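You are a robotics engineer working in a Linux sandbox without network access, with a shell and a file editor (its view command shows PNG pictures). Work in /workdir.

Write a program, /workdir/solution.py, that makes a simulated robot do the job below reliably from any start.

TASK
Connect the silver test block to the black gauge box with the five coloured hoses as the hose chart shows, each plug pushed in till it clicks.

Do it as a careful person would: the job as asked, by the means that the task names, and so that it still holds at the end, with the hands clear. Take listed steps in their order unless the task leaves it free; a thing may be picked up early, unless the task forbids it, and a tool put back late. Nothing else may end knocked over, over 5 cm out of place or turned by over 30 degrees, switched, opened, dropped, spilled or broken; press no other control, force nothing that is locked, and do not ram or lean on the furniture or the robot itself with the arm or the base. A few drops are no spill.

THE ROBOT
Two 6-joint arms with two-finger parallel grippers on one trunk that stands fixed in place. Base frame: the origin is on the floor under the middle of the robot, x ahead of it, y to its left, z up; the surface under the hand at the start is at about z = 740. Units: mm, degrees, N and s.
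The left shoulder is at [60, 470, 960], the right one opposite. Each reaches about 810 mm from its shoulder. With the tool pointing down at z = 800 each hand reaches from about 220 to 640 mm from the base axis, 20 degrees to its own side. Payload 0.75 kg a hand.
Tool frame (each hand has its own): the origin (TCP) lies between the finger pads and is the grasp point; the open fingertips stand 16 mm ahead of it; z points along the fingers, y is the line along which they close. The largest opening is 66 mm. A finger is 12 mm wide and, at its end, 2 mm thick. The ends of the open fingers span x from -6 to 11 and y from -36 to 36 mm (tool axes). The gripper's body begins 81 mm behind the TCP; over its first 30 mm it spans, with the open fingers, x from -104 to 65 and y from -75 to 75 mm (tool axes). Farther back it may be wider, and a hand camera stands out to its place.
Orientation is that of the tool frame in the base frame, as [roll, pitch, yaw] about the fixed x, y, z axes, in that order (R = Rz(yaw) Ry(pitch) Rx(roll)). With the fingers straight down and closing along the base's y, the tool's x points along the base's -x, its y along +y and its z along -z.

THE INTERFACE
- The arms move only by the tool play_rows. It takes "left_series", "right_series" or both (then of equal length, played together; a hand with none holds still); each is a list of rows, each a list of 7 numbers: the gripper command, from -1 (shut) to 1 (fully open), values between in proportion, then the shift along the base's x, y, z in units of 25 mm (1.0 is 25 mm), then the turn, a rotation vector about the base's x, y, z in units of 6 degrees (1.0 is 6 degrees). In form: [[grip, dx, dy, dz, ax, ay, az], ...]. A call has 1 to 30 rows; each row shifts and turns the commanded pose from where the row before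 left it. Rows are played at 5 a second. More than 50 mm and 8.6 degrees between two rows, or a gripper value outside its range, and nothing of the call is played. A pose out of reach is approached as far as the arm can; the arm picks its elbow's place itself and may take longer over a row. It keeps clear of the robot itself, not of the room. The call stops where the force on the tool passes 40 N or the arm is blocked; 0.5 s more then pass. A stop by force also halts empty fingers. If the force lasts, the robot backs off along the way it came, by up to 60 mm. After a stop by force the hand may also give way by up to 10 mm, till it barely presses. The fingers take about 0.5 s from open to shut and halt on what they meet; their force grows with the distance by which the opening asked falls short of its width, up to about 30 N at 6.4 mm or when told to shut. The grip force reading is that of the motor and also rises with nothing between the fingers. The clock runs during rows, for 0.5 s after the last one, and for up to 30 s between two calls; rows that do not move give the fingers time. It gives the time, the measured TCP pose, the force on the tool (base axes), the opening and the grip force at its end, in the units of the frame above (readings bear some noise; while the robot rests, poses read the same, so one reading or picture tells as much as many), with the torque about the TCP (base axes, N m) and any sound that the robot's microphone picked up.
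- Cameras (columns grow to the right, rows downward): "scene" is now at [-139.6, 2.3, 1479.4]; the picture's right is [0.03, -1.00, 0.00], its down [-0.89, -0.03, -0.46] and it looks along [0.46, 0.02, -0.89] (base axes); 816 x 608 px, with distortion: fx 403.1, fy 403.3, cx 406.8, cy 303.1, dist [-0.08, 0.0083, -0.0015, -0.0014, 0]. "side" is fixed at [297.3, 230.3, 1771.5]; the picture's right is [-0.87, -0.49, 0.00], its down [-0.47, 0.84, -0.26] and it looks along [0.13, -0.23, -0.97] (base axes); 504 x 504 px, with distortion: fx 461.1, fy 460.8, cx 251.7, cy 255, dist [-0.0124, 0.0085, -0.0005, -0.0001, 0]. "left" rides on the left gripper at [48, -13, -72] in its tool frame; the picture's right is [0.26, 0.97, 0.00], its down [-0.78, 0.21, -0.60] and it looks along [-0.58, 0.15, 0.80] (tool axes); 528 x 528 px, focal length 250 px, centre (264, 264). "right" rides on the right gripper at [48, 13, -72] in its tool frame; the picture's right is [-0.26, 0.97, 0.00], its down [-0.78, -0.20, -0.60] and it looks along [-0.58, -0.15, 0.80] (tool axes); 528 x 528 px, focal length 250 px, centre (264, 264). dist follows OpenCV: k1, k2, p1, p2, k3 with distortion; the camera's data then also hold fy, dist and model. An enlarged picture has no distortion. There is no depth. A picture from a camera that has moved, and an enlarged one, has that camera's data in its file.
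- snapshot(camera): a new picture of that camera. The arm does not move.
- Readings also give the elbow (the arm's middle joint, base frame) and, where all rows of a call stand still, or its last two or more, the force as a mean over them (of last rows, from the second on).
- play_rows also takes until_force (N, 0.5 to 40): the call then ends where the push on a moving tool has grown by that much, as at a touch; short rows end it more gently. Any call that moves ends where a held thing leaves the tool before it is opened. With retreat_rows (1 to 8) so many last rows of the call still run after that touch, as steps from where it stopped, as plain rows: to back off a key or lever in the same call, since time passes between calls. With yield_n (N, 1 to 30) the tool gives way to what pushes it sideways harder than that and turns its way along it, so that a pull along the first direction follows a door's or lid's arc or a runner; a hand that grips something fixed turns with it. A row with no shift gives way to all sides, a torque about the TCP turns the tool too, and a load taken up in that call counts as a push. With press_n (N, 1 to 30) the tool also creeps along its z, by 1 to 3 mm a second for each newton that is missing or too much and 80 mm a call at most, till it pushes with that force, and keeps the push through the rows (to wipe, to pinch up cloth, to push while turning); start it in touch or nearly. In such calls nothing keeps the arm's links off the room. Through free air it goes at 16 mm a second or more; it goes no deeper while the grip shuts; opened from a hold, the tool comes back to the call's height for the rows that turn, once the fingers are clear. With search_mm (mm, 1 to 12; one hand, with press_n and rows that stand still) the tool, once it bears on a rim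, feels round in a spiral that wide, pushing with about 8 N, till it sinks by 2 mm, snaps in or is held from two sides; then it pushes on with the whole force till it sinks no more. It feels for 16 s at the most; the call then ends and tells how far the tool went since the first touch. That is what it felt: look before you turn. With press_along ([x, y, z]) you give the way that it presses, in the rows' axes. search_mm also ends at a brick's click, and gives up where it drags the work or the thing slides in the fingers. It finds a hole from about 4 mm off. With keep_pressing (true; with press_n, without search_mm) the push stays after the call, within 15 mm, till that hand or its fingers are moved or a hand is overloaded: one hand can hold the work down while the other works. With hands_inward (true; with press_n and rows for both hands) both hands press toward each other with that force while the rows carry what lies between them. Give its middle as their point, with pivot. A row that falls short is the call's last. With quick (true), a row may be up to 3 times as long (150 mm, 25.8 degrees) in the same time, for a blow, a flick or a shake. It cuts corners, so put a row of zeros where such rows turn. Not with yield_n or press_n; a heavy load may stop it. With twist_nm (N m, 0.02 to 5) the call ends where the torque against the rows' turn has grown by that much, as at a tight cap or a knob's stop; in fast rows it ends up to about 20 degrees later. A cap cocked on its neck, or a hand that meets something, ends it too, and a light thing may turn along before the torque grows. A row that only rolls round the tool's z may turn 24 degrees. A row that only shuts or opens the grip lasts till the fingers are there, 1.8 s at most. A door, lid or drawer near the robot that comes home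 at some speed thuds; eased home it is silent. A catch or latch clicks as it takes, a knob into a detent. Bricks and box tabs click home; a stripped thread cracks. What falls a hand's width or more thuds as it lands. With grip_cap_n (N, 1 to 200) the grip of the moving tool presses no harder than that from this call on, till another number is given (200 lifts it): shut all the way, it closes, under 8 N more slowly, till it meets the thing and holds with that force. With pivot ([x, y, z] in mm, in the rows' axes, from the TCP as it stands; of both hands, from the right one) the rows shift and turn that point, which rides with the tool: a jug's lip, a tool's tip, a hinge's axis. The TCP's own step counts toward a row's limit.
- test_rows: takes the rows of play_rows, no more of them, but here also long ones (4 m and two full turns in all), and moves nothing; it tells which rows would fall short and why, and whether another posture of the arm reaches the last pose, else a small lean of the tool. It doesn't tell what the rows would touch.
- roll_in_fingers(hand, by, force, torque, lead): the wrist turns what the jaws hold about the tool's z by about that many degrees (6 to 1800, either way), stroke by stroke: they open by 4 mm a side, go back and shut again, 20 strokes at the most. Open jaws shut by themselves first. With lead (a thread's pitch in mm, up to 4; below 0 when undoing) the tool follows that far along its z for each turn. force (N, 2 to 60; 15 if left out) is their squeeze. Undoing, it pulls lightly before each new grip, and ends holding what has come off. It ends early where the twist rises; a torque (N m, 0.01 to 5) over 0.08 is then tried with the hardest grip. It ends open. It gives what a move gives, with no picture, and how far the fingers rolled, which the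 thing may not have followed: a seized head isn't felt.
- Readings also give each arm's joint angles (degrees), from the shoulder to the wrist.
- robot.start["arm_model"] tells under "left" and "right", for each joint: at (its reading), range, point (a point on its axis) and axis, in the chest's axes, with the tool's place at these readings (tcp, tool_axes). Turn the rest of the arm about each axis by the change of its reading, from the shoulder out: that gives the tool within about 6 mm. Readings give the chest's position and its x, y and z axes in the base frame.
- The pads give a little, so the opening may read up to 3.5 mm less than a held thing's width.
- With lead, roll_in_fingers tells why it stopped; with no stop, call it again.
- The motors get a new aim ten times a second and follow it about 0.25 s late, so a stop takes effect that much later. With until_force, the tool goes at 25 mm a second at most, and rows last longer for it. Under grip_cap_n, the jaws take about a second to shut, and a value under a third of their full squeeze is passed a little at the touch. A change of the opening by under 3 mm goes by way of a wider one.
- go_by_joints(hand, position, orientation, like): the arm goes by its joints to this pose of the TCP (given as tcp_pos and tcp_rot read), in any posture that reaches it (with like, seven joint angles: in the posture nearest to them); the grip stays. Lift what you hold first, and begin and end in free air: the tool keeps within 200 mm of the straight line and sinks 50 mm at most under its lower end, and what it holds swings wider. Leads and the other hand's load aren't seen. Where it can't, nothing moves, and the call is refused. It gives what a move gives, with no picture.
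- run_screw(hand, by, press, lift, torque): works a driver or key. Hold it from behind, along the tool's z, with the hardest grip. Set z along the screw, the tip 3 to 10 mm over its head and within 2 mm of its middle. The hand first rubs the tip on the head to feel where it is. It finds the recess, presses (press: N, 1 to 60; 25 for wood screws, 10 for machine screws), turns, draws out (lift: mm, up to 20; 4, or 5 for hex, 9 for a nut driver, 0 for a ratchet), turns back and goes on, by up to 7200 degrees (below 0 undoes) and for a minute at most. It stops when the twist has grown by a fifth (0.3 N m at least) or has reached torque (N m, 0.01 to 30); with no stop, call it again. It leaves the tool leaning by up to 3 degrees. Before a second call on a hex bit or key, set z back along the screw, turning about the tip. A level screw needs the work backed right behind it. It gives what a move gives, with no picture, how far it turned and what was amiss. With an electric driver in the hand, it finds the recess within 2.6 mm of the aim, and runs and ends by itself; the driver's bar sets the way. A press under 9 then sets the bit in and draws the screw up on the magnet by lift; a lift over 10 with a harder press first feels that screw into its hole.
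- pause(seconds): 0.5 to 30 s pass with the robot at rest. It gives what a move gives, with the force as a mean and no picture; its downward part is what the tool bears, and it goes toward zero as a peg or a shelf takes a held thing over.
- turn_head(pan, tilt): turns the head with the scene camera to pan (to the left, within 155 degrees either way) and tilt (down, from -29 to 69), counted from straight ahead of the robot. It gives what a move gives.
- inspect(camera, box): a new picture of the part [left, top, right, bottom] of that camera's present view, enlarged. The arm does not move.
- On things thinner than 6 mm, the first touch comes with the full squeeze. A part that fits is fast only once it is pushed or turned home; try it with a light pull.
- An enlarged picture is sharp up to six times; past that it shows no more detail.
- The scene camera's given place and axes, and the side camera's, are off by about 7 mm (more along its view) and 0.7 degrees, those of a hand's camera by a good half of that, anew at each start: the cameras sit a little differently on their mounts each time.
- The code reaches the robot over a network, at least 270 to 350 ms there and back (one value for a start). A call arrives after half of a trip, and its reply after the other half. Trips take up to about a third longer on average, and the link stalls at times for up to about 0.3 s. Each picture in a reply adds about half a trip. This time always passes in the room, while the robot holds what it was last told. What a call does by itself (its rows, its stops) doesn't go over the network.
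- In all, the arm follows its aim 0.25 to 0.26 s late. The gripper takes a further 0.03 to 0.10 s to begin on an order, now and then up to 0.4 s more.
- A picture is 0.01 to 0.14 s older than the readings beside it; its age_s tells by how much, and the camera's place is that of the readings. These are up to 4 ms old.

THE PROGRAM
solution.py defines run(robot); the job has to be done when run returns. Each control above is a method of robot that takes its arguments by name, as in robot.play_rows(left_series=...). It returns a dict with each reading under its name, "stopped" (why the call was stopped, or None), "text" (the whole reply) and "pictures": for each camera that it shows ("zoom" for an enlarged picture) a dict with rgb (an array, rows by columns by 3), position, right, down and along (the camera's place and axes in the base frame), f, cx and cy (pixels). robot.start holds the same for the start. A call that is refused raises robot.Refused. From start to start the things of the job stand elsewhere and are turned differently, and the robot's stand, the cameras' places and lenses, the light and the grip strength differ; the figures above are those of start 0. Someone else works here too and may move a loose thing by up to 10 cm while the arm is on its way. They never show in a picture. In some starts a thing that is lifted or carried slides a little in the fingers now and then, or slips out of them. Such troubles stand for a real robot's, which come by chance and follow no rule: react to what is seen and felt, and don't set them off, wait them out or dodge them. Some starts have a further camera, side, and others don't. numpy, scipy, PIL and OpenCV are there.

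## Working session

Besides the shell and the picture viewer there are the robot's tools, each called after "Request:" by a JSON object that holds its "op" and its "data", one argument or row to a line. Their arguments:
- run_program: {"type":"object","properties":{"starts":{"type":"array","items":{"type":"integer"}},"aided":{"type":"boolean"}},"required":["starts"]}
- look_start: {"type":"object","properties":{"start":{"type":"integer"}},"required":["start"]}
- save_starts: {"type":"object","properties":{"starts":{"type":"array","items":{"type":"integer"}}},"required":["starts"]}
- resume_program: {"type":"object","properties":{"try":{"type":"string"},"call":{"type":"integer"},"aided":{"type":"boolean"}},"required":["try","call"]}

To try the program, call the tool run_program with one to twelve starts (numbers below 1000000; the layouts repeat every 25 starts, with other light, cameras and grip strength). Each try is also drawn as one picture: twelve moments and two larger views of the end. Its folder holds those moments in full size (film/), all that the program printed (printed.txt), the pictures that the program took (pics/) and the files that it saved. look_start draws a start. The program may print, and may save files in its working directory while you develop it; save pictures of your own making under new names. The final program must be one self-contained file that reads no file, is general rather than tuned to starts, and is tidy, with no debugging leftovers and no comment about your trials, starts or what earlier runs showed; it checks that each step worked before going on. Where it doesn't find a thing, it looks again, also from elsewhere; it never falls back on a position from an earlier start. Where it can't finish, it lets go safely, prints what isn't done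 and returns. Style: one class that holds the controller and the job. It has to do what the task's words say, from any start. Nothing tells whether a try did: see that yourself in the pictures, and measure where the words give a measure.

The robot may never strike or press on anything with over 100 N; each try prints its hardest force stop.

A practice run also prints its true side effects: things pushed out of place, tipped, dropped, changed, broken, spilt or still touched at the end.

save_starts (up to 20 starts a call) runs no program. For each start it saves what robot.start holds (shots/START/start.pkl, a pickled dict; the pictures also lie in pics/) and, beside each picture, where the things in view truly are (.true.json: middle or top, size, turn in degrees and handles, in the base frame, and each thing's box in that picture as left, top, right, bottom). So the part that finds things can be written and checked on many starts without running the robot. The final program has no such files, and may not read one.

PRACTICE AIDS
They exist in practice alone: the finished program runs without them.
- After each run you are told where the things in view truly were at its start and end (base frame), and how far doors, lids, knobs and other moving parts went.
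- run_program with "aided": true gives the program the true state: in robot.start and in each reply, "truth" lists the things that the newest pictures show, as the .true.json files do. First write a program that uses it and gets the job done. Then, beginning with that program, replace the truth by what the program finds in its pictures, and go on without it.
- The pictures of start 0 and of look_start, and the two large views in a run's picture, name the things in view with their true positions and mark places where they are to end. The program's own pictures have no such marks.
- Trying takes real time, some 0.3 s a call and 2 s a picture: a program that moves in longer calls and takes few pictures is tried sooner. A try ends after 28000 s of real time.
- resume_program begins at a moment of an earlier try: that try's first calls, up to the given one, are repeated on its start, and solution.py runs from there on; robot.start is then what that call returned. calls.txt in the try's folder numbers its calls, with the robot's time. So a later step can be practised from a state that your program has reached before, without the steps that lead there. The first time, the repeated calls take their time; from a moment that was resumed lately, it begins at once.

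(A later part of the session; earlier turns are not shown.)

```bash
cd /workdir && sed -n 420,780p src/d_job.py
```

```text
            axes = tool_axes(yaw_of(direction) + twist, pitch, lean * np.sign(direction[1]))
            if wrist_span(self.arms[hand], place + self.offset[hand] - axes @ IN_HAND, axes) > LONGEST_SPAN - 5:
                continue
            for opening in (GRASP_OPENING, NARROW_OPENING)[int(abs(lean) > 15):]:
                points = place + (hand_points(opening) - IN_HAND) @ axes.T
                lift = UP * max(0, BENCH - points[:, 2].min())
                if not self.collides(points + lift, latched):
                    yield lift - axes @ IN_HAND, axes, opening
                    break

    def grasp_pose(self, hand, place, seen, direction, pitch):
        """The first clear grasp in reach of what the survey has at place and the hand has seen; or None."""
        for shift, axes, opening in self.grasps(hand, place, direction, pitch, self.latched):
            if self.in_reach(hand, seen + shift, axes):
                note("  grasp", hand, axes[:, 2], opening)  #dbg
                return SimpleNamespace(pos=seen + shift, axes=axes, opening=opening)
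        return None

    def grip_pitch(self, hand, colour, plug):
        """The pitch to grip a surveyed plug at: that for its socket, or less for want of reach or room; or None."""
        way = heading(plug.yaw)[:, 0]
        return next((pitch for pitch in (self.posture(hand, colour)[0], 18, 2, -14)
                     if self.grasp_pose(hand, plug.pos, plug.pos + self.offset[hand], way, pitch)), None)

    def hover(self, places):
        """Takes hands, with their fingers apart, above surveyed places given with a yaw and a pitch."""
        self.opening.update(dict.fromkeys(places, GRASP_OPENING))
        above = {hand: (np.maximum(pos + self.offset[hand] - 15 * heading(yaw)[:, 0], [260, -np.inf, LYING_Z + 75]),
                        tool_axes(yaw, pitch)) for hand, (pos, yaw, pitch) in places.items()}
        return self.move({hand: (pos + 60 * UP, axes) for hand, (pos, axes) in above.items()}, above)

    def look_down(self, hand, place, reach):
        """A view of the bench round a place, and the corner and colours of its top view."""
        pos, axes = self.pose[hand]
        view = self.look(hand, (place + lattice([-reach, reach], [-reach, reach], [0]) - pos) @ axes)
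        pos, axes = self.pose[hand]
        corner = np.round(place[:2]) - 120
        return view, corner, top_view([self.hide_fingers(view, hand)], place[2], corner, (240, 240), axes, pos)

    def spot_plug(self, hand, colour, plug):
        """Measures a surveyed plug from the hand above it, and where the fingers can get down beside it."""
        guess, way = plug.pos + self.offset[hand], heading(plug.yaw)[:, 0]
        view, corner, tones = self.look_down(hand, guess, 55)
        blobs = [blob for blob in find_plugs(likeness(tones, colour), corner) if distance(blob.pos, guess) < 55]
        note("spot", hand, [(p.pos[:2] - guess[:2], p.yaw, round(p.score, 2), round(p.hose, 2)) for p in blobs])  #dbg
        for blob in blobs[:2]:
            ways = list(heading([blob.yaw, blob.yaw + 180])[..., 0])
            ways = sorted(ways + [way] * int(abs(ways[0] @ way) < 0.98), key=lambda other: -other @ way)
            plug.seen = self.measure_plug(hand, colour, view, np.r_[blob.pos[:2], guess[2]], ways, 28)
            if plug.seen.quality > 0.45:
                others = np.max([thin_parts(likeness(tones, other), 12) for other in COLOURS if other != colour], 0)
                rot = heading(yaw_of(plug.seen.axes[:, 0]))[:2, :2].T
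                beside = lattice(range(-12, 9, 2), np.r_[-19:-7, 8:20])
                crowding = {ahead: (read_map(others, (beside + [ahead, 0]) @ rot + blob.pos[:2] - corner) > 0.5)
                            @ (20 - abs(beside[:, 1])) + ahead for ahead in (0, 12, 24)}
                plug.crowded = crowding[0] > 40
                plug.entry = min((ahead for ahead in crowding if not ahead or plug.crowded
                                  and self.plug_grasp(hand, plug, ahead)), key=crowding.get)
                if plug.crowded: note("CROWDED", hand, plug.entry, crowding)  #dbg
                return True
        return False

    def measure_plug(self, hand, colour, view, guess, ways, depth=8):
        """Fits a lying plug that is near guess and points one of these ways, most likely the first."""
        (pos, axes), fits = self.pose[hand], []
        for turns, tilts in ((range(-10, 11, 5), (-6, 0, 6)), (range(-30, 31, 10), (-30, -18, 18, 28, 38, 48))):
            fits += [seek_plug(view, colour, (guess - pos) @ axes, axes.T @ pointing(way), 8, turns, tilts, depth)
                     for way in ways]
            found = max(fits, key=lambda found: found.quality + 0.03 * ways[0] @ axes @ found.axes[:, 0])
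            if found.quality > 0.5:
                break
        if len(fits) > len(ways): note("STEEP", hand, (axes @ found.axes)[2, 0], found.quality)  #dbg
        note("lying", hand, pos + axes @ found.pos, pos + axes @ found.pos - guess, "yaw", yaw_of(axes @ found.axes[:, 0]), "rel", found.pos, self.pitch_in_hand(found), "q", found.quality); shot(view, found)  #dbg
        return SimpleNamespace(pos=pos + axes @ found.pos, axes=axes @ found.axes, quality=found.quality)

    def plug_grasp(self, hand, plug, ahead=0.0):
        way = plug.seen.axes[:, 0]
        return self.grasp_pose(hand, plug.pos + ahead * way, plug.seen.pos + ahead * way, way, plug.pitch)

    def look_again(self, hand, colour, plug):
        """Measures a lying plug anew, and returns how far it is from where it was seen last."""
        last = plug.seen
        view = self.look_down(hand, last.pos, 26)[0]
        plug.seen = self.measure_plug(hand, colour, view, last.pos, [last.axes[:, 0]])
        return plug.seen.pos - last.pos

    def approach(self, colour, plugs):
        """Brings the fingers just above the plugs, and gets other hoses out of their way; returns who failed."""
        goals = {hand: self.plug_grasp(hand, plug, plug.entry) for hand, plug in plugs.items()}
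        if not all(goals.values()):
            return [hand for hand in plugs if not goals[hand]]
        self.move({hand: (goal.pos - 22 * goal.axes[:, 2], goal.axes) for hand, goal in goals.items()}, step=12)
        for hand, goal in goals.items():
            correction = self.look_again(hand, colour, plugs[hand])
            if plugs[hand].seen.quality < 0.42:
                return [hand]
            if plugs[hand].crowded:
                # The fingers go down close to the plug and then spread, or they would trap the other hose.
                self.opening[hand] = WEDGE_OPENING
                for height in (15, 7, 0):
                    self.glide(hand, goal.pos + correction - height * goal.axes[:, 2])
                self.grip([hand], goal.opening + 10)
        return []

    def close_in(self, colour, plugs):
        """Brings the open fingers round the plugs' hexagons; returns the hands that failed."""
        hands, off = list(plugs), {}
        lead = {hand: np.zeros(3) for hand in hands}        # against another hose that holds a finger back
        for allowance in (0, 3, 5):
            goals = {hand: self.plug_grasp(hand, plugs[hand]) for hand in hands}
            if not all(goals.values()):
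                return [hand for hand in hands if not goals[hand]]
            for hand, goal in goals.items():
                goal.pos += CROWDED_RISE * plugs[hand].crowded * UP
                self.opening[hand] = goal.opening
            self.move({hand: (goal.pos + lead[hand], goal.axes) for hand, goal in goals.items()}, step=6)
            for hand, goal in goals.items():
                correction = self.look_again(hand, colour, plugs[hand])
                pos, axes = self.pose[hand]
                blocked = pos[2] - goal.pos[2]
                if plugs[hand].seen.quality < 0.42 or blocked > 8:
                    return [hand]
                lead[hand] += plugs[hand].crowded * np.clip(goal.pos - pos, -8, 8) * [1, 1, 0]
                off[hand] = abs((goal.pos + correction + UP * np.clip(blocked, 0, allowance) - pos) @ axes)
            hands = [hand for hand in hands if np.any(off[hand] > [3, 3, 2.5])]
            if not hands:
                break
        return [hand for hand in hands if np.any(off[hand] > [8, 6, 5])]

    def check_hold(self, hand, colour, view=None):
        """Measures where the plug sits in the fingers, and tells whether it can be plugged in so."""
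        gap, last = self.reply[f"{hand}_finger_gap"], self.held[hand]
        last.deep = last.firm = False
        if not 12 < gap < 17.5:
            note("EMPTY", hand, gap)  #dbg
            return False
        view = view or self.look(hand, IN_HAND + lattice([-26, 26], [-12, 12], [-8, 10]))
        plug = fit_plug(view, colour, last.pos, last.axes)
        if plug.quality < max(0.6, last.quality - 0.05):
            sought = seek_plug(view, colour, IN_HAND + [0, 0, 2], tool_axes(0, PITCH).T, 9, [0], range(-44, 21, 4))
            plug = max(plug, sought, key=lambda found: found.quality)
        note("held", hand, plug.pos, "pitch", self.pitch_in_hand(plug), "yaw", np.degrees(plug.axes[1, 0]), "q", plug.quality, "gap", gap); shot(view, plug)  #dbg
        if plug.quality > 0.45:
            plug.deep = plug.pos[2] < FINGER_TIP + 1.5
            plug.firm = plug.deep and 14 < self.pitch_in_hand(plug) < 42
            self.held[hand] = plug
        if not self.held[hand].firm: note("BADHOLD", hand)  #dbg
        return self.held[hand].firm

    @staticmethod
    def pitch_in_hand(plug):
        return np.degrees(np.arcsin(plug.axes[2, 0]))

    def spot_plugs(self, colour, plugs):
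        """Takes the hands above the plugs, turned like them; returns the hands that do not see theirs."""
        askew = list(plugs)
        for _ in range(2):
            self.hover({hand: (plugs[hand].pos, plugs[hand].yaw, plugs[hand].pitch) for hand in askew})
            unseen = [hand for hand in askew if not self.spot_plug(hand, colour, plugs[hand])]
            if unseen:
                return unseen
            yaws = {hand: yaw_of(plugs[hand].seen.axes[:, 0]) for hand in askew}
            askew = [hand for hand in askew if np.cos(np.radians(yaws[hand] - plugs[hand].yaw)) < 0.8]
            if not askew:
                break
            for hand in askew:
                plugs[hand].yaw = yaws[hand]
        return askew

    def lift(self, colour, plugs, height, singly):
        """Grips and lifts the plugs; returns the hands whose hold is poor, and puts down theirs singly or all."""
        self.relax(plugs)
        self.grip(plugs, 0)
        low, high, leaning = {}, {}, {}
        for hand, plug in plugs.items():
            # A leaning hand first draws its plug to where it could be gripped upright.
            (pos, axes), way = self.pose[hand], plug.seen.axes[:, 0]
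            side = np.cross(UP, way)
            leaning[hand] = axes[:, 2] @ side
            low[hand] = pos - 115 * leaning[hand] * side - 5 * way + 5 * UP, axes
            high[hand] = low[hand][0] + (height - 5) * (UP - way / 4), axes
            self.held[hand] = SimpleNamespace(pos=IN_HAND, axes=tool_axes(0, plug.pitch).T, quality=1)
        self.move(low, high, step=12)
        for hand in plugs:
            self.check_hold(hand, colour)
        # A plug that is only tilted is taken along all the same, to be gripped anew in the open.
        failed = [hand for hand in plugs if not self.held[hand].deep
                  or (abs(leaning[hand]) > 0.1 and self.held[hand].pos[2] > FINGER_TIP - 0.7)]
        given_up = failed if singly or not failed else list(plugs)
        self.let_go([hand for hand in given_up if self.reply[f"{hand}_finger_gap"] < 3])
        loaded = {hand: low[hand] for hand in given_up if hand in self.held}
        if loaded:
            self.move(loaded, step=15)
            self.let_go(list(loaded))
        return failed

    def pick(self, colour, plugs, height=45.0, singly=False):
        """Takes up these plugs, one with each hand, and unless singly either all or none; False if none."""
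        for hand, plug in plugs.items():
            plug.pitch = self.grip_pitch(hand, colour, plug) or PITCH
            if plug.pitch < 20: note("LOWPITCH", hand, plug.pitch)  #dbg
        failed = self.spot_plugs(colour, plugs) or self.approach(colour, plugs) or self.close_in(colour, plugs)
        if failed:
            self.let_go(list(plugs))
        else:
            failed = self.lift(colour, plugs, height, singly)
        if failed: note("MISSED", failed)  #dbg
        self.misses.update((colour, hand) for hand in failed)
        for hand in self.held:
            self.misses[colour, hand] = 0
        return bool(self.held)

    def let_go(self, hands, back=0.0):
        """Opens the fingers and draws them off, also back from the pin's side."""
        if not hands:
            return
        self.grip(hands, GRASP_OPENING)
        for hand in hands:
            self.held.pop(hand, None)
        self.move({hand: (self.pose[hand][0] + self.pose[hand][1] @ [back, 0, -55], self.pose[hand][1])
                   for hand in hands}, step=15)

    # ------------------------------------------------------------ making room

    def room_for_plug(self, hands, colour, spots, yaws):
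        """Scores spots by how far a plug would lie from other hoses and from danger, within reach of these hands."""
        bench = self.bench
        own, usable = ndimage.binary_dilation(bench.maps[colour] > 0.4, disc(4)), bench.safe & bench.roomy
        room = (np.minimum(ndimage.distance_transform_edt(usable & (bench.bare | own)), 40)
                + 4 * np.minimum(ndimage.distance_transform_edt(usable), 25))
        axes = tool_axes(yaws, PITCH)
        ways = unit(axes[..., 2] * [1, 1, 0])
        score = np.min([room[cell_of(spots + k * ways)] for k in (-20, 0, 20, 35)], 0)
        for hand in hands:
            score -= 0.5 * np.maximum(0, wrist_span(self.arms[hand], spots, axes) - (LONGEST_SPAN - 45))
        return score

    def clear_spot(self, hand, colour, stub=0.0, far_end=None, loops=(), across=False):
        """Place and yaw at which a hand lets go so that the plug, stub from its fingers, lies free on its side."""
        other, now = OTHER[hand], self.pose[hand][0] - self.offset[hand]
        taker = other if across else hand
        x, y, outward = lattice(range(280, 521, 10), range(-20, 360, 10), range(80, -101, -30)).T
        spots, yaws = np.c_[x, SIDE[taker] * y, np.full(len(x), LYING_Z)], SIDE[taker] * outward
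        places = spots - stub * heading(yaws)[..., 0]
        score = self.room_for_plug((hand, taker), colour, spots, yaws) + np.minimum(0.1 * outward, 0.4 * outward)
        score -= 0.05 * distance(spots, [340, 200 * SIDE[taker]]) + np.maximum(0, 270 - places[:, 0])
        if other in self.held or (colour, other) in self.latched:
            anchor = self.pose[other][0] if other in self.held else self.socket(other, colour)
            score -= 3 * np.maximum(0, distance(places, anchor) + stub - (HOSE_LENGTH - 60))
        elif far_end is not None:
            # The stiff hose sweeps the bench as it turns, and pushes its other plug on, which must stay on the bench.
            beyond = far_end + np.outer(range(200), unit(far_end - now[:2]))
            leeway = np.cumprod(ndimage.binary_erosion(self.bench.safe, disc(12))[cell_of(beyond)]).sum()
            score -= 2 * np.maximum(0, distance(now, far_end) - max(10, leeway - 20) - distance(places, far_end))
            turns = (yaws - yaw_of(-self.pose[hand][1][:, 0]) + 180) % 360 - 180
            score -= 0.6 * np.maximum(0, abs(turns) - 30) + 0.1 * abs(distance(places, now) - 70)
        for loop in loops:
            # Fingers that stand within a connected hose would pull it out of its socket beyond its reach.
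            if cv2.pointPolygonTest(np.float32(self.course_of(loop)), now[:2], False) > 0:
                span = sum(distance(places, self.socket(end, loop)) for end in HANDS)
                score -= 3 * np.maximum(0, span - HOSE_LENGTH)
        return places[score.argmax()], yaws[score.argmax()]

    def lay_down(self, hand, place, yaw):
        """Puts down the plug or hose that the hand holds, at a surveyed place."""
        if self.reply[f"{hand}_finger_gap"] > 1.5:
            pitch = np.clip(self.pitch_in_hand(self.held[hand]), -10, 30) if hand in self.held else HOSE_PITCH
            note("LAY", hand, place, yaw)  #dbg
            start, spot, axes = self.pose[hand][0], place + self.offset[hand] * [1, 1, 0], tool_axes(yaw, pitch)
            height = np.clip(0.5 * distance(spot, start), 45, 90)
            lifted = start + 0.3 * height * unit((spot - start) * [1, 1, 0]) + UP * max(0, spot[2] + height - start[2])
            if self.move({hand: (lifted, self.pose[hand][1])}, {hand: (spot + height * UP, axes)}, step=20):
                self.move({hand: (spot + 14 * UP, axes)}, step=15)
            else:
                self.move({hand: (np.r_[self.pose[hand][0][:2], CARRY_Z], self.pose[hand][1])}, step=15)
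        self.let_go([hand])

    def crossings(self, hoses, colour, other):
        """Where one hose crosses another, from left to right, without those that undo each other."""
        course, beside, maps, found = hoses[colour].course[12:-12], hoses[other].course, self.bench.maps, []
        sides = side_of(beside, course)
        apart = np.flatnonzero(abs(sides) > 2)
        for i, j in zip(apart, apart[1:]):
            if sides[i] * sides[j] < 0 and cdist(course[i:j + 1], beside[12:-12]).min() < 4:
                cells = cell_of(course[i:j + 1])
                on_top = maps[colour][cells].sum() > maps[other][cells].sum()
                if found and found[-1].on_top == on_top:
                    found.pop()
                else:
                    found.append(SimpleNamespace(pos=course[(i + j) // 2], on_top=on_top, side=np.sign(sides[j])))
        return found

    def twisted_ends(self, hoses):
        """For loose hoses that are wound round each other: the ends on top, each with the spot that unwinds it."""
        for colour, other in permutations([colour for colour in hoses if len(self.open_ends(colour)) == 2], 2):
            for hand, plug in hoses[colour].plugs.items():
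                crossings = self.crossings(hoses, colour, other)[::SIDE[hand]]
                if len(crossings) < 2 or not crossings[0].on_top or not self.graspable(hand, plug, self.latched):
                    continue
                pivot = crossings[1].pos
                stub, yaws = distance(plug.pos, pivot), yaw_of(plug.pos[:2] - pivot) + np.arange(-60, 61, 2)
                spots = np.r_[pivot, LYING_Z] + 0.97 * stub * heading(yaws)[..., 0]
                across = SIDE[hand] * crossings[0].side * side_of(hoses[other].course, spots[:, :2])
                score = (self.room_for_plug([hand], colour, spots, yaws) - 0.2 * distance(spots, plug.pos)
                         - 4 * np.maximum(0, 32 - across) - np.maximum(0, 250 - spots[:, 0]))
                best = score.argmax()
                note("twist", colour, other, hand, len(crossings), pivot, stub, spots[best], yaws[best], score[best])  #dbg
                if score[best] > 50:
                    yield SimpleNamespace(colour=colour, hand=hand, plug=plug, spot=spots[best], yaw=yaws[best],
                                          score=score[best] - 0.1 * stub)

    def untwist(self, hoses):
        """Takes half a turn out of two hoses, since one would drag the other along; False if none need it."""
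        end = max(self.twisted_ends(hoses), key=lambda end: end.score, default=None)
        if end and self.pick(end.colour, {end.hand: end.plug}, height=30):
            note("UNTWIST", end.colour, end.hand)  #dbg
            self.lay_down(end.hand, end.spot, end.yaw)
        return bool(end)

    def room_on_hose(self, maps, colour):
        """How far each cell of this hose is from the other colours; zero off the hose."""
        others = np.max([maps[other] for other in COLOURS if other != colour], 0) > 0.5
        others = cv2.morphologyEx(others.astype(np.uint8), cv2.MORPH_OPEN, disc(1)) > 0
        return np.minimum(ndimage.distance_transform_edt(~others), 22) * (thin_parts(maps[colour]) > 0.5)

    def spot_hose(self, hand, colour, guess, direction):
        """Place and direction of a free part of the hose near guess, from a hand above it; or None."""
        _, corner, tones = self.look_down(hand, guess, 45)
        room = self.room_on_hose({other: likeness(tones, other) for other in COLOURS}, colour)
        cells = np.argwhere(room > 0)
        if len(cells) < 50:
            return None
        best = cells[np.argmax(room[tuple(cells.T)] - 0.4 * distance(cells + corner, guess))]
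        near = cells[distance(cells, best) < 12]
        along = np.r_[np.linalg.svd(near - near.mean(0), full_matrices=False)[2][0], 0]
        note("take", hand, near.mean(0) + corner - guess[:2], yaw_of(along), room[tuple(best)])  #dbg
        return np.r_[near.mean(0) + corner, guess[2]], along * np.sign(along @ direction)

    def take_hose(self, hand, colour, place, direction):
        """Grips the hose near this surveyed place; False if the fingers did not get it alone."""
        self.hover({hand: (place, yaw_of(direction), HOSE_PITCH)})
        seen = place + self.offset[hand], direction
        for height in (30, 7):
            seen = self.spot_hose(hand, colour, *seen)
            goal = seen and self.grasp_pose(hand, place, *seen, HOSE_PITCH)
            if not goal:
                return False
            self.opening[hand] = NARROW_OPENING
            self.move({hand: (goal.pos + height * UP, goal.axes)}, step=12)
        for opening in (12, 0):
            self.touch(hand, -UP, 25)
            self.relax([hand])
            self.grip([hand], opening)
        note("took", self.reply[f"{hand}_finger_gap"], self.reply[f"{hand}_ft_force"], self.pose[hand][0] - goal.pos)  #dbg
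        return 2 < self.reply[f"{hand}_finger_gap"] < 9

    def haul_in(self, hand, stub):
        """Lifts a held hose's end that hangs over the edge onto the bench, and lays it down trailing."""
        (pos, axes), length = self.pose[hand], min(stub + 60, 220)
        middle = np.mean([box.pos - 100 * box.axes[:, 0] for box in self.boxes.values()], 0)
        top = pos + 0.75 * length * (unit((middle - pos) * [1, 1, 0]) + UP)
```

```bash
cd /workdir && sed -n 780,1111p src/d_job.py
```

```text
        top = pos + 0.75 * length * (unit((middle - pos) * [1, 1, 0]) + UP)
        note("HAUL", hand, stub)  #dbg
        self.move({hand: (top, axes)}, step=15)
        self.lay_down(hand, np.array([top[0], top[1] - 0.6 * length * SIDE[hand], LYING_Z]), 90 * SIDE[hand])

    def fetch(self, hand, colour, hose):
        """Draws a plug that cannot be gripped into the open by its hose; False if no part of it is free."""
        course = hose.course if hand == "left" else hose.course[::-1]
        unseen = 0 if hand in hose.plugs else max(0, HOSE_LENGTH + 25 * len(self.open_ends(colour)) - length_of(course))
        room = self.room_on_hose(self.bench.maps, colour)[cell_of(course)]
        stubs = np.r_[0, np.cumsum(distance(course[1:], course[:-1]))] + unseen
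        usable = [i for i in range(5, len(course) - 5, 4) if stubs[i] > 45 and room[i] > 8 and course[i][0] > 205]
        wanted = 45 + 35 * (self.fumbles[colour, hand] % 4)
        usable.sort(key=lambda i: abs(stubs[i] - wanted) - 8 * room[i] + 5 * max(0, 245 - course[i][0]))
        for i in usable[:16]:
            place, direction = np.r_[course[i], HOSE_Z], np.r_[unit(course[i - 5] - course[i + 5]), 0]
            if self.grasp_pose(hand, place, place + self.offset[hand], direction, HOSE_PITCH):
                note("FETCH", hand, colour, course[i], stubs[i], room[i])  #dbg
                if self.take_hose(hand, colour, place, direction):
                    if hand in hose.hanging:
                        self.haul_in(hand, stubs[i])
                    else:
                        loops = [other for other in hose.under if not self.open_ends(other)]
                        self.lay_down(hand, *self.clear_spot(hand, colour, min(stubs[i], 300), course[-1], loops))
                    self.misses[colour, hand] = 0
                else:
                    note("FUMBLED")  #dbg
                    self.let_go([hand])
                    self.fumbles[colour, hand] += 1
                return True
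        return False

    def take_dial(self, hand, dial, edge, tipping):
        """Grips a dial from before and behind, to tip it round an edge; False if the fingers missed it."""
        arm, yaw = self.arms[hand], yaw_of(self.boxes["right"].axes[:, 0])
        leans = sorted(lattice(range(5, 46, 5), range(15, 41, 5)), key=np.linalg.norm)
        for twist, pitch in leans:
            axes = tool_axes(yaw - SIDE[hand] * (90 - twist), pitch)
            if all(wrist_span(arm, edge + rot @ (dial - edge), rot @ axes) < LONGEST_SPAN - 12
                   for rot in (np.eye(3), tipping)):
                break
        note("dial grip", twist, pitch)  #dbg
        corner = axes @ [7.0, 0, FINGER_TIP]
        self.opening[hand] = FULL_OPENING
        self.move({hand: (dial - corner - 80 * axes[:, 2] + 50 * UP, axes)})
        for back, height in ((30, 20), (8, 10)):
            self.move({hand: (dial - corner - back * axes[:, 2] + height * UP, axes)}, step=12)
            view = self.look_down(hand, dial, 45)[0]
            pos, now = self.pose[hand]
            found = find_dial(view, (dial - pos) @ now, now.T)
            if found is None:
                return False
            note("   moved", pos + now @ found - dial)  #dbg
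            dial = pos + now @ found
        self.opening[hand] = 60
        self.move(*({hand: (dial - corner + height * UP, axes)} for height in (5, -15)), step=6)
        note("down", self.pose[hand][0] + corner - dial, self.reply[hand + "_ft_force"])  #dbg
        self.relax([hand])
        self.grip([hand], 0)
        return 44 < self.reply[f"{hand}_finger_gap"] < 50

    def draw_out(self, colour, hose):
        """Draws the hose out by its left plug while the right hand tips the gauge box off it."""
        box, free = self.boxes["right"], False
        if "left" not in hose.plugs or not self.pick(colour, {"left": hose.plugs["left"]}, height=15):
            return
        dial, lever, axis, angle, pull = DIAL, DIAL[0], -box.axes[:, 1], 28, ([-20, 200, 60], [-60, 380, 150])
        if hose.pinned.get("left", 0) < 8:
            # The hose runs under the front edge, so the box goes backward, by a dial clear of the chart.
            dial, lever, axis = DIAL - [0, SOCKET_PITCH["right"], 0], DIAL[0] - BOX_SIZE["right"][0], -axis
            angle, pull = 15, ([-160, -45, 50], [-180, 190, 70])
        dial = box.pos + self.offset["right"] + box.axes @ dial
        to_edge = -box.axes @ [lever, 0, SOCKET_Z + DIAL[2] - BENCH]
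        if self.take_dial("right", dial, dial + to_edge, turn(axis * np.radians(angle))):
            (pos, upright), radius = self.pose["right"], 10 * UP - to_edge
            arc = SimpleNamespace(pivot=pos - radius, radius=radius, axis=axis, upright=upright, force=3.0)
            if self.swing("right", arc, angle):
                pos, axes = self.pose["left"]
                free = self.move(*({"left": (pos + shift, axes)} for shift in pull), step=15)
            if self.reply["right_finger_gap"] > 40:
                self.swing("right", arc, 0)
        self.relax(["right"])
        self.grip(["right"], 60)
        self.park(["right"])
        across = free and self.pose["left"][0][1] > 450
        if across:
            self.move({"left": (np.array([340, 600, BENCH + 300]), tool_axes(45, PITCH))},
                      {"left": (np.array([300, 250, BENCH + 230]), tool_axes(0, PITCH))})
        if free:
            self.lay_down("left", *self.clear_spot("left", colour, across=across))
        else:
            self.let_go(["left"])

    # ------------------------------------------------------------ plugging in

    def facing(self, hand, socket, true_axes, gap, aside=0.0):
        """The pose, as read, that holds the pin gap before the socket and aside of the line of sight."""
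        plug, inward = self.held[hand], self.boxes[hand].axes[:, 0]
        true_axes = turn_onto(true_axes @ plug.axes[:, 0], inward) @ true_axes
        tip = plug.pos + PIN_TIP * plug.axes[:, 0] + [0, aside, 0]
        return socket - gap * inward - true_axes @ tip, true_axes @ self.skew[hand].T

    def sight_line(self, hand):
        """How far aside of the pin a socket has to be for the camera to see it between the fingers."""
        eye = self.camera[hand].pos[1]
        return np.sign(eye) * np.clip(21 - 2.1 * abs(eye), -18, 0)

    def carry(self, colour, hose):
        """Takes the held plugs before their sockets; False if the hose caught on something."""
        ready = {}
        for hand in self.held:
            socket = self.socket(hand, colour) + self.offset[hand]
            axes = tool_axes(yaw_of(self.boxes[hand].axes[:, 0]), *self.posture(hand, colour))
            pos, axes = self.facing(hand, socket, axes, 60, self.sight_line(hand))
            ready[hand] = np.r_[pos[:2], CARRY_Z], axes
        now, then = [(hand, *self.pose[hand]) for hand in ready], [(hand, *ready[hand]) for hand in ready]
        if len(ready) == 2 and not hose.load:
            # High and near the robot, other loops slide off it; laid down going forward, it pushes none away.
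            stages = [{hand: (np.r_[max(pos[0] - 30, 260), pos[1], BENCH + 140], axes) for hand, pos, axes in now},
                      {hand: (np.r_[np.clip(pos[0], 260, 300), pos[1], BENCH + 280], axes) for hand, pos, axes in now},
                      {hand: (np.r_[max(pos[0] - 150, 270), pos[1], BENCH + 230], axes) for hand, pos, axes in then}]
        else:
            stages = [{hand: (np.r_[(pos * 3 + ready[hand][0])[:2] / 4, BENCH + 130], axes) for hand, pos, axes in now},
                      {hand: (pos + [-40, 0, 55], axes) for hand, pos, axes in then}]
        if self.move(*stages, ready, step=25):
            return True
        lost = [hand for hand in ready if self.reply[f"{hand}_finger_gap"] < 3]
        self.let_go(lost)
        return bool(lost) and (not self.held or self.carry(colour, hose))

    def find_socket(self, hand, colour, guess, spread, reach):
        """Measures plug and socket in one picture, and from the socket the tool's true axes."""
        pos, axes = self.pose[hand]
        box, plug = self.boxes[hand], self.held[hand]
        near = (guess - pos) @ axes @ self.skew[hand]
        view = self.look(hand, np.vstack([plug.pos + lattice([-16, 22], [-9, 9], [-9, 9]),
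                                          near + (11 + reach / 2) * lattice([0], [-1, 1], [-1, 1])]))
        if not self.check_hold(hand, colour, view):
            return None
        plug = self.held[hand]
        self.hide_fingers(view, hand)
        for length, radius in ((13.0, 8.7), (PIN_TIP, 3.2)):
            rims = [heading(0, range(0, 360, 30)) @ [x, 0, radius] for x in (0, length)]
            hide(view, np.vstack(rims) @ plug.axes.T + plug.pos)
        pos, axes = self.pose[hand]
        true_axes = axes @ self.skew[hand]
        found = fit(view, socket_outline, likeness(view.tones, "brass"), (guess - pos) @ true_axes,
                    true_axes.T @ box.axes, [spread] * 3 + [min(spread / 2, 4)] * 3, reach)
        note("socket", hand, "q", found.quality, "shown", found.shown, "sd", found.sd[:3], np.degrees(found.sd[3:]), "rel", plug.axes.T @ (found.pos - plug.pos)); shot(view, found)  #dbg
        if found.quality < 0.3 or found.shown < 0.25:
            return None
        true_axes = box.axes @ found.axes.T
        self.skew[hand] = axes.T @ true_axes
        note("   at", pos + true_axes @ found.pos, pos + true_axes @ found.pos - guess, "skew", np.degrees(turn_between(np.eye(3), self.skew[hand])))  #dbg
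        return pos + true_axes @ found.pos

    def true_axes(self, hand):
        return self.pose[hand][1] @ self.skew[hand]

    def mouth(self, hand, socket):
        """Where the tool is when the pin is at the mouth of the socket."""
        plug = self.held[hand]
        return socket - self.true_axes(hand) @ (plug.pos + PIN_TIP * plug.axes[:, 0])

    def line_up(self, hand, colour, farther):
        """Brings the pin just before its socket, taken to be farther off than it looks; returns its place."""
        guess, inward = self.socket(hand, colour) + self.offset[hand], self.boxes[hand].axes[:, 0]
        socket = None
        for aside in (0, 10, -10):
            self.move(*({hand: self.facing(hand, guess, self.true_axes(hand), gap, self.sight_line(hand) + aside)}
                        for gap in (52, 38)), step=10)
            socket = self.find_socket(hand, colour, guess, 10, 16)
            if socket is not None or not self.held[hand].firm:
                break
        if socket is None:
            return None
        self.offset[hand] = self.offset[hand] + socket - guess
        self.move({hand: self.facing(hand, socket, self.true_axes(hand), 22, 0.6 * self.sight_line(hand))}, step=4)
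        socket = self.find_socket(hand, colour, socket, 3, 4)
        if socket is None:
            return None
        self.move({hand: self.facing(hand, socket, self.true_axes(hand), 14)}, step=4)
        self.glide(hand, self.mouth(hand, socket) - 10 * inward)
        closer = self.find_socket(hand, colour, socket, 1.2, 0)
        if not self.held[hand].firm:
            return None
        socket = socket if closer is None else closer
        sight = socket - self.pose[hand][0] - self.true_axes(hand) @ self.camera[hand].pos
        socket = socket + farther * sight / (sight @ inward)
        for gap in (7, 4.5, 2.5, 1):
            self.glide(hand, self.mouth(hand, socket) - gap * inward)
        note("lined", self.boxes[hand].axes.T @ self.true_axes(hand) @ self.held[hand].axes[:, 0] * 57.3, "q", np.degrees(self.joints[hand]))  #dbg
        return socket

    def astray(self, hand, socket):
        """Depth of the pin, and how far it is to the left of and above the socket's axis."""
        return (self.pose[hand][0] - self.mouth(hand, socket)) @ self.boxes[hand].axes

    def slide_in(self, hand, socket):
        """Slides the pin in as far as the catch with a few newtons; returns the depth at which it first stuck."""
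        inward, clicks = self.boxes[hand].axes[:, 0], self.clicks
        force, short, stuck = 0.0, 0.0, SEAT
        for _ in range(14):
            depth = self.astray(hand, socket)[0]
            change = self.joint_step(hand, (2 - 0.9 * short) * inward)
            force += 0.8 * short
            aim = self.aim[hand] + change if short else self.step_aim(hand, change)[0]
            if not self.pull_joints({hand: aim + self.load(hand, 0.8 * short * inward)}):
                break
            short = np.clip(2 + depth - self.astray(hand, socket)[0], 0.01, 2)
            stuck = min(stuck, depth) if short > 1.5 else stuck
            note("  slide F %.1f" % force, self.astray(hand, socket), "lead", np.degrees(self.aim[hand] - self.joints[hand]), self.reply[hand + "_ft_force"], self.reply.get("heard") or "")  #dbg
            if self.clicks > clicks or force > 6 or self.astray(hand, socket)[0] > SEAT + 2 - 1.75 * short:
                break
        return stuck

    def press_home(self, hand, socket):
        """Raises the push step by step till the catch clicks."""
        inward, clicks, start = self.boxes[hand].axes[:, 0], self.clicks, self.astray(hand, socket)[0]
        for _ in range(8):
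            change = self.joint_step(hand, 0.4 * inward) + self.load(hand, 2 * inward)
            moving = self.pull_joints({hand: self.aim[hand] + change})
            note("  press", self.astray(hand, socket), "lead", np.degrees(self.aim[hand] - self.joints[hand]), self.reply[hand + "_ft_force"], self.reply.get("heard") or "")  #dbg
            if self.clicks > clicks or not moving or self.astray(hand, socket)[0] > start + 6:
                break

    def plug_in(self, hand, colour):
        """Latches the held plug in its socket and lets go of it; False if that did not work."""
        farther = 0.0
        for _ in range(3):
            clicks = self.clicks
            socket = self.line_up(hand, colour, farther)
            if socket is not None:
                stuck = self.slide_in(hand, socket)
                seated = self.astray(hand, socket)[0] > SEAT - 3
                if not seated:
                    farther += np.clip(stuck, -4, 2)
                elif self.clicks == clicks:
                    self.press_home(hand, socket)
                self.relax([hand])
                note("RESULT", colour, hand, "lean", self.posture(hand, colour), "stuck", stuck, "seated", seated, "click", self.clicks > clicks, self.astray(hand, socket))  #dbg
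                if self.clicks > clicks:
                    self.latched.add((colour, hand))
                    self.let_go([hand], back=8)
                    return True
            else: note("NOSOCKET", hand)  #dbg
            self.move({hand: (self.pose[hand][0] - 25 * self.boxes[hand].axes[:, 0], self.pose[hand][1])}, step=6)
            if not self.held[hand].firm:
                break
        return False

    # ------------------------------------------------------------ the whole job

    def graspable(self, hand, plug, latched):
        return any(self.grasps(hand, plug.pos, heading(plug.yaw)[:, 0], PITCH, latched))

    def next_hose(self, hoses):
        """The first hose of the order in which the hoses get least in each other's way."""
        outwards = -np.array([self.boxes[hand].axes[:2, 0] for hand in HANDS])
        costs = {}
        for first, hose in hoses.items():
            sockets = np.array([self.socket(hand, first)[:2] for hand in HANDS])
            loop = np.vstack([sockets + 15 * outwards, hose_loop(sockets + 38 * outwards, outwards)])
            doubt = 10 + 0.07 * cdist(loop, sockets).min(1)
            for later, other in hoses.items():
                gaps = [np.maximum(distance(loop, plug.pos) - 16, 0) for plug in other.plugs.values()]
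                blocked = sum(self.graspable(hand, plug, self.latched) and not self.graspable(
                    hand, plug, self.latched | {(first, end) for end in HANDS}) for hand, plug in other.plugs.items())
                costs[first, later] = (
                    sum(10 * np.exp(-0.5 * (gap / doubt) ** 2).max() for gap in gaps) + 20 * blocked
                    + sum(5 * (later in plug.near) for plug in hose.plugs.values()) + 9 * (later in hose.load)
                    + 12 * other.slipping + 3 * self.setbacks[first]
                    + (cdist(loop, other.course).min() < 10) * (0.3 + 0.6 * len(set(other.under) - set(hoses)))
                    + 0.003 * (other.course[:, 0].mean() - hose.course[:, 0].mean()))
        order = min(permutations(hoses), key=lambda order: sum(
            costs[first, later] for i, first in enumerate(order) for later in order[i + 1:]))
        note("order", order, [round(costs[a, b], 1) for i, a in enumerate(order) for b in order[i + 1:]])  #dbg
        return order[0]

    def serve(self, colour, hose):
        """Connects a hose, or first frees it or brings an end of it to where its plug can be gripped."""
        note("==== connect", colour)  #dbg
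        if hose.pinned:
            self.draw_out(colour, hose)
            return
        for hand in self.open_ends(colour):
            plug = hose.plugs.get(hand)
            free = plug and self.misses[colour, hand] < (2 if plug.near else 3) and self.grip_pitch(hand, colour, plug)
            if not free and self.fetch(hand, colour, hose):
                return
        if hose.plugs and self.pick(colour, hose.plugs, singly=hose.slipping) and self.carry(colour, hose):
            for hand in list(self.held):
                self.plug_in(hand, colour)
        for hand in list(self.held):
            self.lay_down(hand, *self.clear_spot(hand, colour))

    def connect_all(self):
        """Surveys the bench and serves one hose, over and over, till a survey shows all plugs in their sockets."""
        self.calibrate()
        untwistings = 0
        for rounds_left in range(ROUNDS, -1, -1):
            self.park()
            if not self.survey():
                print("The test block or the gauge box is not to be found.")
                return
            if rounds_left == ROUNDS:
                self.sight_sockets()
            hoses = self.find_hoses() if rounds_left else {}
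            if not hoses:
                return
            pinned = [colour for colour in hoses if hoses[colour].pinned]
            if not pinned and untwistings < UNTWISTINGS and self.untwist(hoses):
                untwistings += 1
                continue
            colour = pinned[0] if pinned else self.next_hose(hoses)
            before = len(self.latched)
            self.serve(colour, hoses[colour])
            self.setbacks[colour] += 0.5 * (len(self.latched) == before)

    def run(self):
        try:
            self.connect_all()
        except self.robot.Refused as refusal:
            print(f"The robot refused a move: {refusal}")
            self.let_go([hand for hand in HANDS if self.opening[hand] == 0])
            self.park()
        missing = [f"{colour} hose at the {BOX_NAME[hand]}" for colour in COLOURS for hand in self.open_ends(colour)]
        print("Not connected: " + ", ".join(missing) if missing else "All five hoses are connected.")


def run(robot):
    HoseJob(robot).run()
```

```bash
cd /workdir && cat src/b_geo.py && cat src/dev.py && cat build.sh
```

```text
# ---------------------------------------------------------------- geometry

def ramp(x, start, end):
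    return np.clip((x - start) / (end - start), 0, 1)


def unit(v):
    return v / np.maximum(np.linalg.norm(v, axis=-1, keepdims=True), 1e-9)


def turn(rotvec):
    return Rotation.from_rotvec(rotvec).as_matrix()


def turn_between(before, after):
    return Rotation.from_matrix(after @ before.T).as_rotvec()


def turn_onto(a, b):
    """The smallest rotation that takes direction a to direction b."""
    normal = np.cross(a, b)
    return turn(unit(normal) * np.arctan2(np.linalg.norm(normal), a @ b))


def heading(yaw, roll=0.0):
    """Axes whose x is level and points along yaw."""
    return Rotation.from_euler("ZX", np.stack(np.broadcast_arrays(yaw, roll), -1), degrees=True).as_matrix()


def pointing(direction):
    """Axes whose x is this direction and whose y is level."""
    return heading(yaw_of(direction)) @ turn([0, -np.arcsin(direction[2]), 0])


def yaw_of(direction):
    return np.degrees(np.arctan2(direction[1], direction[0]))


def tool_axes(yaw, pitch=0.0, roll=0.0):
    """Fingers down round a plug that points along yaw; pitch leans them toward its pin."""
    return heading(yaw, roll) @ turn([0, np.radians(180 - pitch), 0])


def lattice(*ranges):
    return np.stack(np.meshgrid(*ranges, indexing="ij"), -1).reshape(-1, len(ranges)).astype(float)


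def distance(a, b):
    return np.linalg.norm(np.asarray(a)[..., :2] - np.asarray(b)[..., :2], axis=-1)


def length_of(course):
    return distance(course[1:], course[:-1]).sum()


def side_of(course, places):
    """How far places lie to the left of a course, or of the lines that go on from its ends."""
    nearest = cdist(places, course).argmin(1)
    along = unit(ndimage.uniform_filter1d(np.gradient(course, axis=0), 41, axis=0))[nearest]
    return np.sum((places - course[nearest]) * along[:, ::-1] * [-1, 1], 1)


def hose_loop(starts, outwards):
    """How a hose will lie whose ends leave these places in these directions."""
    part = np.linspace(0, 1, 60)[:, None]
    for handle in range(60, 400, 10):
        a, d = starts
        b, c = starts + handle * outwards
        loop = (1 - part) ** 3 * a + 3 * part * (1 - part) * ((1 - part) * b + part * c) + part ** 3 * d
        if length_of(loop) > HOSE_LENGTH:
            break
    return loop


def make_arm(model, chest):
    used = [i for i, axis in enumerate(model["axis"]) if np.any(axis)]
    return SimpleNamespace(
        used=used, at=np.radians(model["at"])[used], range=np.radians(model["range"])[used],
        points=np.array(model["point"])[used] + chest, axes=unit(np.array(model["axis"])[used]),
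        tcp=np.array(model["tcp"]) + chest,
        tool=Rotation.from_matrix(np.transpose(model["tool_axes"])).as_matrix())


def forward(arm, joints):
    """Place and axes of the tool, and the Jacobian."""
    rot, shift, axes, points = np.eye(3), np.zeros(3), [], []
    for axis, point, step in zip(arm.axes, arm.points, turn(arm.axes * (joints - arm.at)[:, None])):
        axes.append(rot @ axis)
        points.append(rot @ point + shift)
        shift = shift + rot @ (point - step @ point)
        rot = rot @ step
    tcp = rot @ arm.tcp + shift
    return tcp, rot @ arm.tool, np.c_[np.cross(axes, tcp - np.array(points)), axes].T


def inverse(arm, pos, axes, joints):
    weight = np.array([1, 1, 1, WRIST, WRIST, WRIST])
    for _ in range(40):
        now, rot, jacobian = forward(arm, joints)
        jacobian = jacobian * weight[:, None]
        error = np.r_[pos - now, turn_between(rot, axes)] * weight
        step = np.linalg.solve(jacobian.T @ jacobian + 25 * np.eye(6), jacobian.T @ error)
        joints = joints + step * min(1, 0.3 / max(abs(step).max(), 1e-9))
        if abs(step).max() < 1e-6:
            break
    return joints


def wrist_span(arm, pos, axes):
    return np.linalg.norm(pos - WRIST * axes[..., 2] - arm.points[1], axis=-1)


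def leaned(arm, pos, axes):
    """These axes, leaned away from the shoulder as far as is needed to reach pos."""
    for _ in range(140):
        if wrist_span(arm, pos, axes) < LONGEST_SPAN:
            break
        axes = turn(np.radians(0.5) * unit(np.cross(axes[:, 2], pos - arm.points[1]))) @ axes
    return axes




# ======== dev only
import pickle, traceback, os
np.set_printoptions(precision=2, suppress=True, linewidth=220)
cv2.setNumThreads(1)
_dbg = open('dbg.txt', 'w'); _job = []; _log = []; _shots = [0]
def note(*a):
    t = _job[0].reply['t'] if _job and hasattr(_job[0], 'reply') else 0
    print('%5.1f' % t, *[('%.2f' % x if isinstance(x, (float, np.floating)) else x) for x in a], file=_dbg, flush=True)
def shot(view, found):
    im = np.clip(255 * (view.rgb / 255) ** 0.7, 0, 255).astype('uint8')
    edge = cv2.morphologyEx(view.clear, cv2.MORPH_GRADIENT, np.ones((2, 2))) > 0
    im[edge] = (0, 160, 255)
    for u, w in zip(project(view, found.points @ found.axes.T + found.pos), found.support):
        cv2.circle(im, tuple(np.round(u * 8).astype(int).tolist()), 10, (255, 0, 255) if w > 0.25 else (255, 255, 0), -1, cv2.LINE_AA, 3)
    _shots[0] += 1
    cv2.imwrite('o%03d.jpg' % _shots[0], im[:, :, ::-1], [1, 85]); print('      -> o%03d' % _shots[0], file=_dbg)
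def peeked(views):
    V = [SimpleNamespace(**{**vars(v), 'tones': v.rgb}) for v in views]
    _shots[0] += 1; im = top_view(V, LYING_Z)[::-1, ::-1, ::-1]
    cv2.imwrite('o%03d.jpg' % _shots[0], np.clip(255 * (im / 255) ** 0.8, 0, 255).astype('uint8')); note('PEEK'); print('      -> o%03d' % _shots[0], file=_dbg)
_kept = []; _zooms = [0]
def keep(view, *args):
    _kept.append((_zooms[0] - 1, _job[0].reply['t'], {h: _job[0].reply[h + '_finger_gap'] for h in HANDS}, dict(_job[0].mat), view.pos, view.axes, view.f, view.centre, bool(view.clear.min() < 1), args))
class _Robot:
    def __init__(s, r): s._r = r; s.start = r.start; s.Refused = r.Refused; s.n = 0
    def __getattr__(s, name):
        def call(**kw):
            r = getattr(s._r, name)(**kw); s.n += 1; _zooms[0] += name == 'inspect'
            rec = {k: v for k, v in r.items() if k not in ('pictures', 'text')}
            rec['pics'] = {k: {a: b for a, b in p.items() if a != 'rgb'} for k, p in (r.get('pictures') or {}).items()}
            _log.append((name, kw, rec))
            if r.get('heard'): note('HEARD', r['heard'], 'call', s.n)
            if name == 'test_rows' and 'every row is in reach' not in r['text']: note('test_rows:', r['text'][:200].replace('\n', ' '))
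            return r
        return call
def run(robot):
    job = HoseJob.__new__(HoseJob); _job.append(job)
    try:
        job.__init__(_Robot(robot)); job.run()
    except Exception:
        print(traceback.format_exc()[-900:]); note(traceback.format_exc())
    finally:
        pickle.dump(_kept, open('kept.pkl', 'wb'))
        pickle.dump((robot.start['arm_model'], _log), open('log.pkl', 'wb'))
#!/bin/bash
# usage: build.sh [final | "python overrides"]
cd /workdir
if [ "$1" = final ]; then cat src/a_head.py src/b_geo.py src/c_vis.py src/d_job.py | grep -v '#dbg' > solution.py
else cat src/a_head.py src/b_geo.py src/c_vis.py src/d_job.py src/dev.py > solution.py; echo -e "$1" >> solution.py; fi
python3 -m py_compile solution.py && wc -l solution.py
```

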